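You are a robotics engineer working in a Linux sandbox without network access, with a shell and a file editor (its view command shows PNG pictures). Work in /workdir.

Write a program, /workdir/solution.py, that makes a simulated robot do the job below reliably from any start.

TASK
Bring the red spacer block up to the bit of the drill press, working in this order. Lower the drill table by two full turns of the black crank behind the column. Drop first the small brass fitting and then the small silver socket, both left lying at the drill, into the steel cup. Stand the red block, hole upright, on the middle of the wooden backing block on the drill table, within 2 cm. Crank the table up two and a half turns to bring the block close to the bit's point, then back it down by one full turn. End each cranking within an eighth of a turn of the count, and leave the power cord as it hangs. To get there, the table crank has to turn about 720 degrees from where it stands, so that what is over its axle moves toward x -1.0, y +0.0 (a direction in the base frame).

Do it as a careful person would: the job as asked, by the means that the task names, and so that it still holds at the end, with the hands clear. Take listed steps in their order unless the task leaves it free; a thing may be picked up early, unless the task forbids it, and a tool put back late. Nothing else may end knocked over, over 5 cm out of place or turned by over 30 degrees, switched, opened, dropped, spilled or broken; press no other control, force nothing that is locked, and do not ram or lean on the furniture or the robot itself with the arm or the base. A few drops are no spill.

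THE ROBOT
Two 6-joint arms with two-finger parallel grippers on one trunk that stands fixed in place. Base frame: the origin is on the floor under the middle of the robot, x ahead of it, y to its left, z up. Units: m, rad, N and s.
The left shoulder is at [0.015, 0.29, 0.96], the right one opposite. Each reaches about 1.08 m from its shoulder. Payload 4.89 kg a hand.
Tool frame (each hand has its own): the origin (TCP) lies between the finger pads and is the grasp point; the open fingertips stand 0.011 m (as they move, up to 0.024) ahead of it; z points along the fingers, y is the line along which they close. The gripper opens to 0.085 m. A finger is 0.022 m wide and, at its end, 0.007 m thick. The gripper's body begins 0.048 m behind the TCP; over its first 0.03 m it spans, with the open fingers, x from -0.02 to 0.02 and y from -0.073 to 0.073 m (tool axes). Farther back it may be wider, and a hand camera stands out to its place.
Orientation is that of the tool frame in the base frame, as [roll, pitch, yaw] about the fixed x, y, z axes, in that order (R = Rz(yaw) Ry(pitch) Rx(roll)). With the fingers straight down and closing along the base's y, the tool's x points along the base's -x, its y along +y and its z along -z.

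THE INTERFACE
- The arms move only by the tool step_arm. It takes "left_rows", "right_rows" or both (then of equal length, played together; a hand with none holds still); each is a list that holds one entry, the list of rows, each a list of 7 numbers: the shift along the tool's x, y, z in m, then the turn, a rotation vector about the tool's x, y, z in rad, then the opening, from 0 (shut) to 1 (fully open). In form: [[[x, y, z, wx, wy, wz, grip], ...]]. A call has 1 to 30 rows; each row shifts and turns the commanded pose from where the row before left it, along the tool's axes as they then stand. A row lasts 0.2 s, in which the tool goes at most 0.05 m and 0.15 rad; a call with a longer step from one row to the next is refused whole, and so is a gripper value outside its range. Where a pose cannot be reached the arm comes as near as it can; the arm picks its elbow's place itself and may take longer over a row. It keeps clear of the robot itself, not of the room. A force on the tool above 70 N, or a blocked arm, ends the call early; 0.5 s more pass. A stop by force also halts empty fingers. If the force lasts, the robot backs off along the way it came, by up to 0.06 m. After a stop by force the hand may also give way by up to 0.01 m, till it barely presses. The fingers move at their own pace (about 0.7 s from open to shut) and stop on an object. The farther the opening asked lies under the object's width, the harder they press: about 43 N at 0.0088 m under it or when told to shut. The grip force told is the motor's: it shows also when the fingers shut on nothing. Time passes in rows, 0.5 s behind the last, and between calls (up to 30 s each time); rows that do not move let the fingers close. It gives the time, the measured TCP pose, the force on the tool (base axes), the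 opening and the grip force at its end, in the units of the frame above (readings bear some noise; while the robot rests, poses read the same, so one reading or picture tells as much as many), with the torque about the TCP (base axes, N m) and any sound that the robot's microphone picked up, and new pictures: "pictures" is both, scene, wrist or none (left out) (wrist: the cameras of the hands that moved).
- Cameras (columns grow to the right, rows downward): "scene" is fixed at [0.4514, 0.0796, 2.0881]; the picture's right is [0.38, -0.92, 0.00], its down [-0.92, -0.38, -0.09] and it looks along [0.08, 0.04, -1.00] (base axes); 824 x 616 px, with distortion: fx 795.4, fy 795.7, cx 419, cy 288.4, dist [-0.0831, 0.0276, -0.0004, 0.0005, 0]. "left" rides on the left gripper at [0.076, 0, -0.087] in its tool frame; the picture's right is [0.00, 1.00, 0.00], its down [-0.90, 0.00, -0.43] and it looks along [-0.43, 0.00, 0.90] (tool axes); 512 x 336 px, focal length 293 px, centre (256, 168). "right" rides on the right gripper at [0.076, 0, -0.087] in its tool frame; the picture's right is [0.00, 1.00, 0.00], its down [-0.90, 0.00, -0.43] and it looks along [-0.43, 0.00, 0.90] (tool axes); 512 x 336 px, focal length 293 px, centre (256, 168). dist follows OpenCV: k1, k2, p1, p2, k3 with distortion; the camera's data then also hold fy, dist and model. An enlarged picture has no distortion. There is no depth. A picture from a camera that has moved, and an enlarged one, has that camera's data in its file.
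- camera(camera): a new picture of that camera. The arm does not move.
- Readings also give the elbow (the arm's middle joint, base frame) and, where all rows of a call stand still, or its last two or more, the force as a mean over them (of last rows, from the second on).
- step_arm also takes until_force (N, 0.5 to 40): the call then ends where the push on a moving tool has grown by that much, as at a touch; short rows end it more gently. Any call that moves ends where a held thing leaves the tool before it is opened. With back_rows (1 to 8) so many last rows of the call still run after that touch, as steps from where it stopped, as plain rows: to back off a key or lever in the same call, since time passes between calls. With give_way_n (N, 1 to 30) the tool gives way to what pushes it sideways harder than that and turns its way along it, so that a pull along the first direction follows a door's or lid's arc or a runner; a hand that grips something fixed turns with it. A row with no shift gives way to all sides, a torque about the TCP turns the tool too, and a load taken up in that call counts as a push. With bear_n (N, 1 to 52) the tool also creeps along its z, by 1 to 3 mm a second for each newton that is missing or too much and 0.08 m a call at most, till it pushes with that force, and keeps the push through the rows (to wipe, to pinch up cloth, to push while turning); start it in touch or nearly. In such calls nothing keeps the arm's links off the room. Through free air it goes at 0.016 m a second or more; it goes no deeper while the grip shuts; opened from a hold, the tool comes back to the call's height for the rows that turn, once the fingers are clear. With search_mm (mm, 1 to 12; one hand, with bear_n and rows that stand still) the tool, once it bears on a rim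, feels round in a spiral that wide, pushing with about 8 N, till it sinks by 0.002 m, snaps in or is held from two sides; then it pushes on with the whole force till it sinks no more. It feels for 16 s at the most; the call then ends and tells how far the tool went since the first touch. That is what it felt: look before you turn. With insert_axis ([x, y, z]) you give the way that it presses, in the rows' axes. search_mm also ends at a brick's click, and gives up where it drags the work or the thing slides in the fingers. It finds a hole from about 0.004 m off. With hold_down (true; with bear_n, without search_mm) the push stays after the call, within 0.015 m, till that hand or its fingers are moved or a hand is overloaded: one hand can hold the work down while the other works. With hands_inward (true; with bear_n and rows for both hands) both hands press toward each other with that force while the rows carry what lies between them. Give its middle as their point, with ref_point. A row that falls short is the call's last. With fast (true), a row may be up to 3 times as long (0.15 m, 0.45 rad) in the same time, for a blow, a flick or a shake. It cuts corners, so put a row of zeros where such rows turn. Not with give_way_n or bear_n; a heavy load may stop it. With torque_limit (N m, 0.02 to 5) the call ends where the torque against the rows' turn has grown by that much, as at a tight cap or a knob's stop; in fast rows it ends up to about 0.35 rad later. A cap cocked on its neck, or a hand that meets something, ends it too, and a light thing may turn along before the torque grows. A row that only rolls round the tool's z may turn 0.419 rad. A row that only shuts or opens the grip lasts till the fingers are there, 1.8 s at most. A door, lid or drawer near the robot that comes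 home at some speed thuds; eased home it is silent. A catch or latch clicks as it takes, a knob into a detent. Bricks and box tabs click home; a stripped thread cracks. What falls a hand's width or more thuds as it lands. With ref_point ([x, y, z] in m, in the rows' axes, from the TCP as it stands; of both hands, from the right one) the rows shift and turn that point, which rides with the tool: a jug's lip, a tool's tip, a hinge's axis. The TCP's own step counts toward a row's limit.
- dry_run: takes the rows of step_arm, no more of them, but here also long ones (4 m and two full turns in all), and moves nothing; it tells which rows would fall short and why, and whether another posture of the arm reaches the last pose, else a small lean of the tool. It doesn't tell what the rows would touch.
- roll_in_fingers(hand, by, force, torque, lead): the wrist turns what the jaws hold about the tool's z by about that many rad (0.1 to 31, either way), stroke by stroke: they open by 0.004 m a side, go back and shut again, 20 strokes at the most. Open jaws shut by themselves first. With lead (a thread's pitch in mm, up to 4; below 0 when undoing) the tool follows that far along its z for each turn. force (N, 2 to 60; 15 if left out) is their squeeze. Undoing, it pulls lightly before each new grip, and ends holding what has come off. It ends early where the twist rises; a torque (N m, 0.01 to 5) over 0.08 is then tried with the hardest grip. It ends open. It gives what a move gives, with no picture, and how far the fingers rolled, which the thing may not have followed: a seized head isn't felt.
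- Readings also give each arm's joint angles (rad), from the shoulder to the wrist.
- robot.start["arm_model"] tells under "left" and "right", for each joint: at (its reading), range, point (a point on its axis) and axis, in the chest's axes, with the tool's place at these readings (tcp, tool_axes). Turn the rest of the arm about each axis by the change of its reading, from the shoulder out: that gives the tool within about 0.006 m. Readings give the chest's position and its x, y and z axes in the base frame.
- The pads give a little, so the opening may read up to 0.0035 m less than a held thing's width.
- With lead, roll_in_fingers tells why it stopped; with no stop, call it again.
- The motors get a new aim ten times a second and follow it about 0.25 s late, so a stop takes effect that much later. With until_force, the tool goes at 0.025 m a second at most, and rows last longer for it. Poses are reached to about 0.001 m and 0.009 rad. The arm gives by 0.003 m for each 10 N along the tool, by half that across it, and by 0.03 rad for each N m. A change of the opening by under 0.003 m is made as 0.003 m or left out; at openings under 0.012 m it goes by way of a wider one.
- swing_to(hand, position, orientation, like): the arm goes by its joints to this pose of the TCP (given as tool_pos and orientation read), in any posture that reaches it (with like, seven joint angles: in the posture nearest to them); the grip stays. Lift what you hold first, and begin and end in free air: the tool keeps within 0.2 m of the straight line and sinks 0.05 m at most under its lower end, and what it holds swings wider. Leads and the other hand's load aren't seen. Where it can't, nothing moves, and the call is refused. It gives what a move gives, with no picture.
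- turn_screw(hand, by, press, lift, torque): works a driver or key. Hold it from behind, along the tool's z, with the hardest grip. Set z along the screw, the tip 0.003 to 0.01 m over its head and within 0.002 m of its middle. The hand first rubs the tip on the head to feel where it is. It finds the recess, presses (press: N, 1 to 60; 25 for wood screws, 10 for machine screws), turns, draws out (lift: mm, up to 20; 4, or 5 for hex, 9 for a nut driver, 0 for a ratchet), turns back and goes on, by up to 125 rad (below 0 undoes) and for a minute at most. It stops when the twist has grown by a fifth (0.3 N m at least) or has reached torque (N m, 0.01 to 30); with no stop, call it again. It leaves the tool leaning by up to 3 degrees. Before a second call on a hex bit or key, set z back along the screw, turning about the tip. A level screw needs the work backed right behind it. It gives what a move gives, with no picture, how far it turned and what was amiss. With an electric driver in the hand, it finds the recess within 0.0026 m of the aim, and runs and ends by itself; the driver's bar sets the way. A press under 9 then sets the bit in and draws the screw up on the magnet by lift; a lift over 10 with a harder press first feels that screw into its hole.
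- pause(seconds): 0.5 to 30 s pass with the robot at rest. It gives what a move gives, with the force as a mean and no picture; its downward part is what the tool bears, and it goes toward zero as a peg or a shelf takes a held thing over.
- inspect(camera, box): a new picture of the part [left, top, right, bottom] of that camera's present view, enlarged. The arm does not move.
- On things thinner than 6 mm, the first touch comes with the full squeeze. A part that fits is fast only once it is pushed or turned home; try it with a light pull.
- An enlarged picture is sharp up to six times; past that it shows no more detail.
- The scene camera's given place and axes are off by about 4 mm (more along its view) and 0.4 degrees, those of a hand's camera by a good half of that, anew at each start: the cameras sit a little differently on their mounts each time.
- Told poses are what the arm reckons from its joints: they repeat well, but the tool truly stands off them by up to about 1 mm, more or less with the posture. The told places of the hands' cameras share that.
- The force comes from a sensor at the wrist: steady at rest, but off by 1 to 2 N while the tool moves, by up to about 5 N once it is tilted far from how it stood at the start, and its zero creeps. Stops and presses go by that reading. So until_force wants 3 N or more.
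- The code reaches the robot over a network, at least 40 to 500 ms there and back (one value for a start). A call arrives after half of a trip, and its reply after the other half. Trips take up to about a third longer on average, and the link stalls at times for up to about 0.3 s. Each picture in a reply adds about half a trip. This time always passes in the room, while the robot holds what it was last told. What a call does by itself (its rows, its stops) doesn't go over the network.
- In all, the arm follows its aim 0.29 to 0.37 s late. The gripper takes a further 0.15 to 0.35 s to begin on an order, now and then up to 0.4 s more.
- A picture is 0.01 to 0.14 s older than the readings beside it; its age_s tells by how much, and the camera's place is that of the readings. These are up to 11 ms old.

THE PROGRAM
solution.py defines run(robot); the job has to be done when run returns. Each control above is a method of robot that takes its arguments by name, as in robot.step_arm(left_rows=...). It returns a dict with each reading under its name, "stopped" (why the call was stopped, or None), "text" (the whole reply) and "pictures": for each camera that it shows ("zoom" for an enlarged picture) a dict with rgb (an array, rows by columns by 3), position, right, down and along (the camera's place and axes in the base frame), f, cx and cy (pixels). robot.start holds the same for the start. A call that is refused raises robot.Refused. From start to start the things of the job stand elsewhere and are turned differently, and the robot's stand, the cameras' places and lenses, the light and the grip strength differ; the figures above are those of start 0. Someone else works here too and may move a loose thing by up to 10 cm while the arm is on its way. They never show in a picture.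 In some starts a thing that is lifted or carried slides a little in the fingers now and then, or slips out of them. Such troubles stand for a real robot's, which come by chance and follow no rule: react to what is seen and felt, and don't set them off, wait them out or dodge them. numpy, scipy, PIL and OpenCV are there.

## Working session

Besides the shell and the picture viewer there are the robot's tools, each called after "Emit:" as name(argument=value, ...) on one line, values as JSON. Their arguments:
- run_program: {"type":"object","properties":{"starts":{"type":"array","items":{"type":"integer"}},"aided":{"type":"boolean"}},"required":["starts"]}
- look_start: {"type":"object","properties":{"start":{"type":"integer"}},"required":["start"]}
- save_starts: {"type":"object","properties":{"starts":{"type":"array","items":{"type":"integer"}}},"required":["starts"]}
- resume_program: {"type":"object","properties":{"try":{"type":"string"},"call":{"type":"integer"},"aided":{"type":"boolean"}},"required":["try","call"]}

Start 0 reads:
clock: 0.0
left_tool_pos: [0.3443, 0.1794, 1.398]
left_orientation: [3.141, 0.0, 3.141]
left_contact_force: [0.0, 0.0, 0.0]
left_ft_torque: [0.0, 0.0, 0.0]
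left_width: 0.0851
left_gripper_force: 0.1
left_joint angles: [0.335, -0.112, 0.0, 0.965, 0.853, 1.571, 0.335]
left_elbow: [0.0132, 0.4289, 1.382]
right_tool_pos: [0.3812, -0.0718, 1.3988]
right_orientation: [-3.14, 0.004, -3.138]
right_contact_force: [0.0, 0.0, 0.0]
right_ft_torque: [0.0, 0.0, 0.0]
right_width: 0.0851
right_gripper_force: 0.0
right_joint angles: [0.541, 0.143, 0.0, 0.703, 0.848, 1.574, 0.538]
right_elbow: [0.1082, -0.3829, 1.3811]
chest position: [-0.0002, -0.0001, 0.96]
chest axes: [[1.0, 0.0004, 0.0], [-0.0004, 1.0, 0.0], [0.0, 0.0, 1.0]]
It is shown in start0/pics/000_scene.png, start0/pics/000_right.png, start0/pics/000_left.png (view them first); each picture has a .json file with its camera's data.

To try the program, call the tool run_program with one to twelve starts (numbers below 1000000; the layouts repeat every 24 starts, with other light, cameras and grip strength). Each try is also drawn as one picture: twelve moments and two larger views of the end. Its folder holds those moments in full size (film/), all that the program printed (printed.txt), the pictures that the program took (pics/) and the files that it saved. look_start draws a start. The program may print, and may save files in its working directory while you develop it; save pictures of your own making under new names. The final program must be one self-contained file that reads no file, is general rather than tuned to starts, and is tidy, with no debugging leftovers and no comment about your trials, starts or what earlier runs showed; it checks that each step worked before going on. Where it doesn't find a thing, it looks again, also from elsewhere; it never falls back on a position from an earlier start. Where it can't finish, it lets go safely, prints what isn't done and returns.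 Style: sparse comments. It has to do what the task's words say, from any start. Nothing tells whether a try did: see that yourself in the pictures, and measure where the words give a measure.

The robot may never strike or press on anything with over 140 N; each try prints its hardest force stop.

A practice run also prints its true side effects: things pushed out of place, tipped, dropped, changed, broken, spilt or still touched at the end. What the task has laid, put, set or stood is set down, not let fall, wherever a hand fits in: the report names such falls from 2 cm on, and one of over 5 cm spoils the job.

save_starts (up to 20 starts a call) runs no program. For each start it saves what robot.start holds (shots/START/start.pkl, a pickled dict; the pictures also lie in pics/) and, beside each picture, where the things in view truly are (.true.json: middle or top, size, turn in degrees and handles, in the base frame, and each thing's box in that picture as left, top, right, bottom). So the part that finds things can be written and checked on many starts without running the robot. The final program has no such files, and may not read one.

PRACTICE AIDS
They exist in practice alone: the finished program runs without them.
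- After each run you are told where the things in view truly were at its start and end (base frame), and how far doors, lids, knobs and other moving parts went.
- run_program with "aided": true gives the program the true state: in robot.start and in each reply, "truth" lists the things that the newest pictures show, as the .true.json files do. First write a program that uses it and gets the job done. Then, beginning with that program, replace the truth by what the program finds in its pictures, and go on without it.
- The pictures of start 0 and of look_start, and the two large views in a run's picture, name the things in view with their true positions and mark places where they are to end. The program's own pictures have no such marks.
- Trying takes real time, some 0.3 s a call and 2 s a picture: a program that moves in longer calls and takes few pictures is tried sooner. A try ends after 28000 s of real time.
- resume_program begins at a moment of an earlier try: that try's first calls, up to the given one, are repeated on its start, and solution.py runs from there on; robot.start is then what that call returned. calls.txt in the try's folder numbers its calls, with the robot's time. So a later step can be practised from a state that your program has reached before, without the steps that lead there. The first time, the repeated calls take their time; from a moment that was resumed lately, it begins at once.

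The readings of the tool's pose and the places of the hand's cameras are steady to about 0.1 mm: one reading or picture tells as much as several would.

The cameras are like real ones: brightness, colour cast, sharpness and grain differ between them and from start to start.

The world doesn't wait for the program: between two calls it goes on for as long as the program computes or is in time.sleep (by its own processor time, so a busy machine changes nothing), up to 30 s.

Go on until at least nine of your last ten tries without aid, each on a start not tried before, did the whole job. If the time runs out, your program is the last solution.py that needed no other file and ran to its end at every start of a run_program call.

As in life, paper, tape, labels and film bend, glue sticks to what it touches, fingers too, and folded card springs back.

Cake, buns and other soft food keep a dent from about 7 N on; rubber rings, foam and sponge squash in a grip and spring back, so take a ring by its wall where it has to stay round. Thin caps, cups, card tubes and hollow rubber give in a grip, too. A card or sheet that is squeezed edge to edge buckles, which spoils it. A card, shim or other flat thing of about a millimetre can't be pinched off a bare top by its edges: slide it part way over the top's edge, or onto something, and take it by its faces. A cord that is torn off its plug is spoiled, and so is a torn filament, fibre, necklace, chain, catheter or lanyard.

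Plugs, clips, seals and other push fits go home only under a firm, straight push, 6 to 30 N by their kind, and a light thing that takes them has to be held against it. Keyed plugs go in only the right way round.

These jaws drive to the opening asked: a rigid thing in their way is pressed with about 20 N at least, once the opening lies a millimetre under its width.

```bash
cd /workdir; ls -laR . | head -50; cat start0/pics/*.json; nproc; free -g; python3 -c "import cv2, scipy, numpy; print(cv2.__version__, scipy.__version__, numpy.__version__)"; pip list 2>/dev/null
```

```text
.:
total 16
drwxr-xr-x  4 agent agent 4096 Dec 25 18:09 .
drwxr-xr-x 22 root  root  4096 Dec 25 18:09 ..
drwxr-xr-x  2 agent agent 4096 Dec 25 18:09 pics
drwxr-xr-x  3 agent agent 4096 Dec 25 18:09 start0

./pics:
total 8
drwxr-xr-x 2 agent agent 4096 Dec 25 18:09 .
drwxr-xr-x 4 agent agent 4096 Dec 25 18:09 ..

./start0:
total 12
drwxr-xr-x 3 agent agent 4096 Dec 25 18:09 .
drwxr-xr-x 4 agent agent 4096 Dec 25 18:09 ..
drwxr-xr-x 2 agent agent 4096 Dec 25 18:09 pics

./start0/pics:
total 1132
drwxr-xr-x 2 agent agent   4096 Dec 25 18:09 .
drwxr-xr-x 3 agent agent   4096 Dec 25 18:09 ..
-rw-r--r-- 1 agent agent    194 Jan  1  1970 000_left.json
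-rw-r--r-- 1 agent agent 241208 Jan  1  1970 000_left.png
-rw-r--r-- 1 agent agent    197 Jan  1  1970 000_right.json
-rw-r--r-- 1 agent agent 216244 Jan  1  1970 000_right.png
-rw-r--r-- 1 agent agent    276 Jan  1  1970 000_scene.json
-rw-r--r-- 1 agent agent 679354 Jan  1  1970 000_scene.png
{"position": [0.2681, 0.1797, 1.4845], "right": [-0.0009, 1.0, 0.0003], "down": [0.9035, 0.0006, 0.4286], "along": [0.4286, 0.0007, -0.9035], "f": 292.9, "cx": 256.0, "cy": 168.0, "age_s": 0.05}{"position": [0.3049, -0.0717, 1.4844], "right": [-0.0029, 1.0, -0.0013], "down": [0.9016, 0.0033, 0.4325], "along": [0.4325, 0.0001, -0.9016], "f": 292.9, "cx": 256.0, "cy": 168.0, "age_s": 0.043}{"position": [0.4514, 0.0796, 2.0881], "right": [0.3815, -0.9244, 0.0], "down": [-0.9205, -0.3799, -0.0918], "along": [0.0849, 0.035, -0.9958], "f": 795.4, "cx": 419.0, "cy": 288.4, "fy": 795.7, "dist": [-0.0831, 0.0276, -0.0004, 0.0005, 0], "model": "radial", "age_s": 0.086}2
               total        used        free      shared  buff/cache   available
Mem:               3           0           3           0           0           3
Swap:              0           0           0
4.12.0 1.16.1 2.3.5
```

View /workdir/start0/pics/000_scene.png

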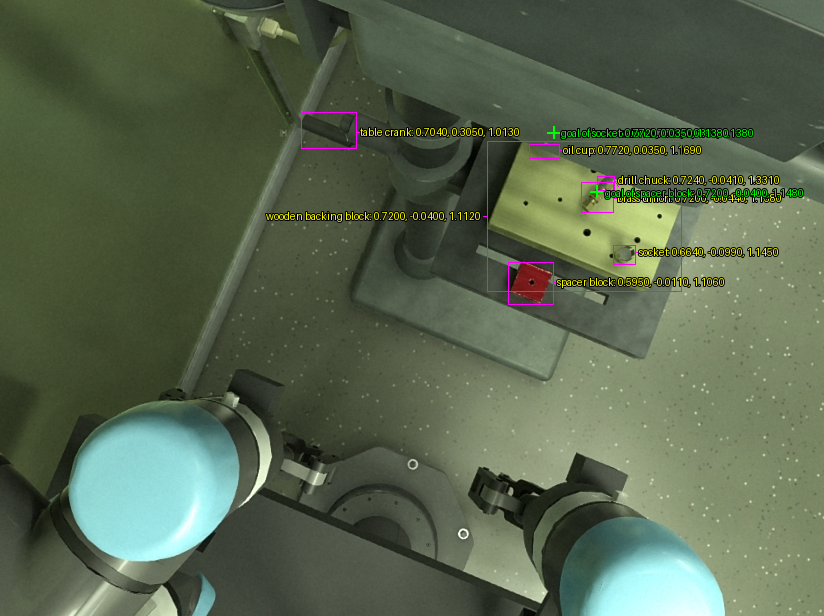

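View /workdir/start0/pics/000_right.png

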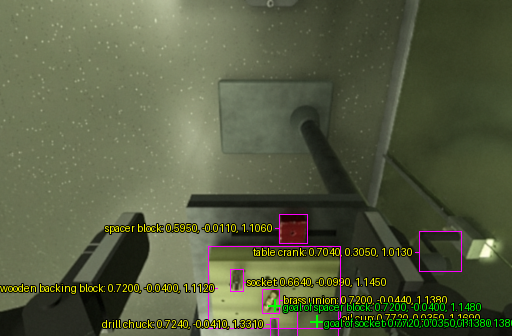

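View /workdir/start0/pics/000_left.png

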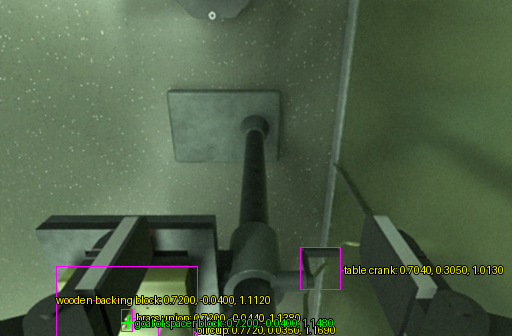

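Emit:
save_starts(starts=[0,1,2,3,4,5,6,7,8,9,10,11])

```text
shots/0: start.pkl, pics/000_scene.true.json, pics/000_right.true.json, pics/000_left.true.json
shots/1: start.pkl, pics/000_scene.true.json, pics/000_right.true.json, pics/000_left.true.json
shots/2: start.pkl, pics/000_scene.true.json, pics/000_right.true.json, pics/000_left.true.json
shots/3: start.pkl, pics/000_scene.true.json, pics/000_right.true.json, pics/000_left.true.json
shots/4: start.pkl, pics/000_scene.true.json, pics/000_right.true.json, pics/000_left.true.json
shots/5: start.pkl, pics/000_scene.true.json, pics/000_right.true.json, pics/000_left.true.json
shots/6: start.pkl, pics/000_scene.true.json, pics/000_right.true.json, pics/000_left.true.json
shots/7: start.pkl, pics/000_scene.true.json, pics/000_right.true.json, pics/000_left.true.json
shots/8: start.pkl, pics/000_scene.true.json, pics/000_right.true.json, pics/000_left.true.json
shots/9: start.pkl, pics/000_scene.true.json, pics/000_right.true.json, pics/000_left.true.json
shots/10: start.pkl, pics/000_scene.true.json, pics/000_right.true.json, pics/000_left.true.json
shots/11: start.pkl, pics/000_scene.true.json, pics/000_right.true.json, pics/000_left.true.json
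```

```bash
cd /workdir; ls shots/0 shots/0/pics; cat shots/0/pics/*.true.json; python3 -c "
import pickle
s=pickle.load(open('shots/0/start.pkl','rb'))
for k,v in s.items():
    if k=='pictures':
        for c,p in v.items(): print(c,{a:(b if a!='rgb' else b.shape) for a,b in p.items()})
    else: print(k,':',v)
"
```

```text
shots/0:
pics
start.pkl

shots/0/pics:
000_left.json
000_left.png
000_left.true.json
000_right.json
000_right.png
000_right.true.json
000_scene.json
000_scene.png
000_scene.true.json
{"time_s": 0.0, "things": [{"name": "table crank", "centre": [0.704, 0.305, 1.013], "handles": [[0.704, 0.325, 0.99]], "moves": "turns", "axis": [0.0, 1.0, 0.0], "pivot": [0.704, 0.283, 1.07], "now": -0.0, "shut_open": [-2160.0, 720.0], "box": [300, 247, 340, 289]}, {"name": "brass union", "centre": [0.72, -0.044, 1.138], "size": [0.044, 0.015, 0.013], "yaw": 158.0, "tilt": 0, "foot_top_z": [1.131, 1.145], "box": [121, 309, 132, 331]}, {"name": "oil cup", "centre": [0.772, 0.035, 1.169], "size": [0.072, 0.07, 0.075], "yaw": 90.0, "tilt": 0, "foot_top_z": [1.131, 1.207], "box": [158, 325, 193, 336]}, {"name": "socket", "centre": [0.664, -0.099, 1.145], "size": [0.024, 0.021, 0.028], "yaw": -89.0, "tilt": 0, "foot_top_z": [1.131, 1.159]}, {"name": "spacer block", "centre": [0.595, -0.011, 1.106], "size": [0.04, 0.04, 0.025], "yaw": 90.0, "tilt": 0, "foot_top_z": [1.093, 1.118]}, {"name": "wooden backing block", "centre": [0.72, -0.04, 1.112], "size": [0.21, 0.16, 0.038], "yaw": 90.0, "tilt": 0, "foot_top_z": [1.093, 1.131], "box": [56, 266, 197, 336]}, {"name": "drill chuck", "centre": [0.724, -0.041, 1.331], "moves": "turns", "axis": [0.0, 0.0, -1.0], "pivot": [0.724, -0.041, 1.3], "now": 0.0, "shut_open": [0.0, 360.0]}]}{"time_s": 0.0, "things": [{"name": "table crank",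 "centre": [0.704, 0.305, 1.013], "handles": [[0.704, 0.325, 0.99]], "moves": "turns", "axis": [0.0, 1.0, 0.0], "pivot": [0.704, 0.283, 1.07], "now": -0.0, "shut_open": [-2160.0, 720.0], "box": [419, 231, 461, 271]}, {"name": "brass union", "centre": [0.72, -0.044, 1.138], "size": [0.044, 0.015, 0.013], "yaw": 158.0, "tilt": 0, "foot_top_z": [1.131, 1.145], "box": [262, 289, 279, 313]}, {"name": "oil cup", "centre": [0.772, 0.035, 1.169], "size": [0.072, 0.07, 0.075], "yaw": 90.0, "tilt": 0, "foot_top_z": [1.131, 1.207], "box": [297, 306, 338, 336]}, {"name": "socket", "centre": [0.664, -0.099, 1.145], "size": [0.024, 0.021, 0.028], "yaw": -89.0, "tilt": 0, "foot_top_z": [1.131, 1.159], "box": [230, 269, 243, 291]}, {"name": "spacer block", "centre": [0.595, -0.011, 1.106], "size": [0.04, 0.04, 0.025], "yaw": 90.0, "tilt": 0, "foot_top_z": [1.093, 1.118], "box": [279, 214, 307, 243]}, {"name": "wooden backing block", "centre": [0.72, -0.04, 1.112], "size": [0.21, 0.16, 0.038], "yaw": 90.0, "tilt": 0, "foot_top_z": [1.093, 1.131], "box": [208, 246, 340, 328]}, {"name": "drill chuck", "centre": [0.724, -0.041, 1.331], "moves": "turns", "axis": [0.0, 0.0, -1.0], "pivot": [0.724, -0.041, 1.3], "now": 0.0, "shut_open": [0.0, 360.0], "box": [270, 318, 278, 336]}]}{"time_s": 0.0, "things": [{"name": "table crank", "centre": [0.704, 0.305, 1.013], "handles": [[0.704, 0.325, 0.99]], "moves": "turns", "axis": [0.0, 1.0, 0.0], "pivot": [0.704, 0.283, 1.07], "now": -0.0, "shut_open": [-2160.0, 720.0], "box": [301, 112, 356, 148]}, {"name": "brass union", "centre": [0.72, -0.044, 1.138], "size": [0.044, 0.015, 0.013], "yaw": 158.0, "tilt": 0, "foot_top_z": [1.131, 1.145], "box": [581, 182, 613, 212]}, {"name": "oil cup", "centre": [0.772, 0.035, 1.169], "size": [0.072, 0.07, 0.075],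 "yaw": 90.0, "tilt": 0, "foot_top_z": [1.131, 1.207], "box": [529, 144, 559, 158]}, {"name": "socket", "centre": [0.664, -0.099, 1.145], "size": [0.024, 0.021, 0.028], "yaw": -89.0, "tilt": 0, "foot_top_z": [1.131, 1.159], "box": [613, 245, 635, 264]}, {"name": "spacer block", "centre": [0.595, -0.011, 1.106], "size": [0.04, 0.04, 0.025], "yaw": 90.0, "tilt": 0, "foot_top_z": [1.093, 1.118], "box": [508, 262, 553, 304]}, {"name": "wooden backing block", "centre": [0.72, -0.04, 1.112], "size": [0.21, 0.16, 0.038], "yaw": 90.0, "tilt": 0, "foot_top_z": [1.093, 1.131], "box": [487, 141, 681, 291]}, {"name": "drill chuck", "centre": [0.724, -0.041, 1.331], "moves": "turns", "axis": [0.0, 0.0, -1.0], "pivot": [0.724, -0.041, 1.3], "now": 0.0, "shut_open": [0.0, 360.0], "box": [597, 176, 614, 190]}]}stopped : None
text : clock: 0.0
left_tool_pos: [0.3443, 0.1794, 1.398]
left_orientation: [3.141, 0.0, 3.141]
left_contact_force: [0.0, 0.0, 0.0]
left_ft_torque: [0.0, 0.0, 0.0]
left_width: 0.0851
left_gripper_force: 0.1
left_joint angles: [0.335, -0.112, 0.0, 0.965, 0.853, 1.571, 0.335]
left_elbow: [0.0132, 0.4289, 1.382]
right_tool_pos: [0.3812, -0.0718, 1.3988]
right_orientation: [-3.14, 0.004, -3.138]
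right_contact_force: [0.0, 0.0, 0.0]
right_ft_torque: [0.0, 0.0, 0.0]
right_width: 0.0851
right_gripper_force: 0.0
right_joint angles: [0.541, 0.143, 0.0, 0.703, 0.848, 1.574, 0.538]
right_elbow: [0.1082, -0.3829, 1.3811]
chest position: [-0.0002, -0.0001, 0.96]
chest axes: [[1.0, 0.0004, 0.0], [-0.0004, 1.0, 0.0], [0.0, 0.0, 1.0]]
clock : 0.0
left_tool_pos : [0.3443, 0.1794, 1.398]
left_orientation : [3.141, 0.0, 3.141]
left_contact_force : [0.0, 0.0, 0.0]
left_ft_torque : [0.0, 0.0, 0.0]
left_width : 0.0851
left_gripper_force : 0.1
left_joint angles : [0.335, -0.112, 0.0, 0.965, 0.853, 1.571, 0.335]
left_elbow : [0.0132, 0.4289, 1.382]
right_tool_pos : [0.3812, -0.0718, 1.3988]
right_orientation : [-3.14, 0.004, -3.138]
right_contact_force : [0.0, 0.0, 0.0]
right_ft_torque : [0.0, 0.0, 0.0]
right_width : 0.0851
right_gripper_force : 0.0
right_joint angles : [0.541, 0.143, 0.0, 0.703, 0.848, 1.574, 0.538]
right_elbow : [0.1082, -0.3829, 1.3811]
chest position : [-0.0002, -0.0001, 0.96]
chest axes : [[1.0, 0.0004, 0.0], [-0.0004, 1.0, 0.0], [0.0, 0.0, 1.0]]
scene {'position': array([0.4514, 0.0796, 2.0881]), 'right': array([ 0.3815, -0.9244,  0.    ]), 'down': array([-0.9205, -0.3799, -0.0918]), 'along': array([ 0.0849,  0.035 , -0.9958]), 'f': 795.4, 'cx': 419.0, 'cy': 288.4, 'fy': 795.7, 'dist': array([-0.0831,  0.0276, -0.0004,  0.0005,  0.    ]), 'model': 'radial', 'age_s': 0.086, 'rgb': (616, 824, 3)}
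right {'position': array([ 0.3049, -0.0717,  1.4844]), 'right': array([-0.0029,  1.    , -0.0013]), 'down': array([0.9016, 0.0033, 0.4325]), 'along': array([ 4.325e-01,  1.000e-04, -9.016e-01]), 'f': 292.9, 'cx': 256.0, 'cy': 168.0, 'age_s': 0.043, 'rgb': (336, 512, 3)}
left {'position': array([0.2681, 0.1797, 1.4845]), 'right': array([-9.e-04,  1.e+00,  3.e-04]), 'down': array([9.035e-01, 6.000e-04, 4.286e-01]), 'along': array([ 4.286e-01,  7.000e-04, -9.035e-01]), 'f': 292.9, 'cx': 256.0, 'cy': 168.0, 'age_s': 0.05, 'rgb': (336, 512, 3)}
arm_model : {'left': {'at': [0.33475, -0.11222, 0.0, 0.96517, 0.85259, 1.57045, 0.33528], 'range': [[-2.96706, 2.96706], [-1.65806, 1.95477], [0.0, 0.0], [0.03491, 2.86234], [-1.15192, 4.76475], [-2.96706, 2.96706], [-3.05433, 3.05433]], 'point': [[0.06, 0.42, 0.0], [0.0147, 0.2897, 0.0], [0.0147, 0.2897, 0.0], [0.0128, 0.429, 0.4223], [0.2917, 0.332, 0.6801], [0.2499, 0.212, 0.6801], [0.3443, 0.1792, 0.5801]], 'axis': [[0.0, 0.0, -1.0], [0.3286, 0.9445, 0.0], [0.0, 0.0, 0.0], [0.3286, 0.9445, 0.0], [-0.3286, -0.9445, 0.0], [0.9445, -0.3286, -0.0004], [0.0005, 0.0002, 1.0]], 'slides': [False, False, False, False, False, False, False], 'tcp': [0.3443, 0.1791, 0.4381], 'tool_axes': [[-1.0, -0.0004, 0.0005], [-0.0004, 1.0, -0.0002], [-0.0005, -0.0002, -1.0]]}, 'right': {'at': [0.54053, 0.14277, 0.0, 0.70354, 0.84875, 1.57394, 0.53756], 'range': [[-2.96706, 2.96706], [-1.65806, 1.95477], [0.0, 0.0], [0.03491, 2.86234], [-1.15192, 4.76475], [-2.96706, 2.96706], [-3.05433, 3.05433]], 'point': [[0.06, -0.42, 0.0], [-0.011, -0.3017, 0.0], [-0.011, -0.3017, 0.0], [0.1082, -0.3829, 0.4207], [0.3599, -0.2318, 0.6805], [0.2946, -0.123, 0.6805], [0.3807, -0.0716, 0.5807]], 'axis': [[0.0, 0.0, 1.0], [-0.5146, 0.8575, 0.0], [0.0, 0.0, 0.0], [-0.5146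, 0.8575, 0.0], [0.5146, -0.8575, 0.0], [-0.8575, -0.5145, -0.0024], [0.0037, -0.0015, -1.0]], 'slides': [False, False, False, False, False, False, False], 'tcp': [0.3812, -0.0719, 0.4387], 'tool_axes': [[-1.0, -0.0028, -0.0037], [-0.0028, 1.0, -0.0015], [0.0037, -0.0015, -1.0]]}}
```

Emit:
save_starts(starts=[12,13,14,15,16,17,18,19,20,21,22,23])

```text
shots/12: start.pkl, pics/000_scene.true.json, pics/000_right.true.json, pics/000_left.true.json
shots/13: start.pkl, pics/000_scene.true.json, pics/000_right.true.json, pics/000_left.true.json
shots/14: start.pkl, pics/000_scene.true.json, pics/000_right.true.json, pics/000_left.true.json
shots/15: start.pkl, pics/000_scene.true.json, pics/000_right.true.json, pics/000_left.true.json
shots/16: start.pkl, pics/000_scene.true.json, pics/000_right.true.json, pics/000_left.true.json
shots/17: start.pkl, pics/000_scene.true.json, pics/000_right.true.json, pics/000_left.true.json
shots/18: start.pkl, pics/000_scene.true.json, pics/000_right.true.json, pics/000_left.true.json
shots/19: start.pkl, pics/000_scene.true.json, pics/000_right.true.json, pics/000_left.true.json
shots/20: start.pkl, pics/000_scene.true.json, pics/000_right.true.json, pics/000_left.true.json
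shots/21: start.pkl, pics/000_scene.true.json, pics/000_right.true.json, pics/000_left.true.json
shots/22: start.pkl, pics/000_scene.true.json, pics/000_right.true.json, pics/000_left.true.json
shots/23: start.pkl, pics/000_scene.true.json, pics/000_right.true.json, pics/000_left.true.json
```

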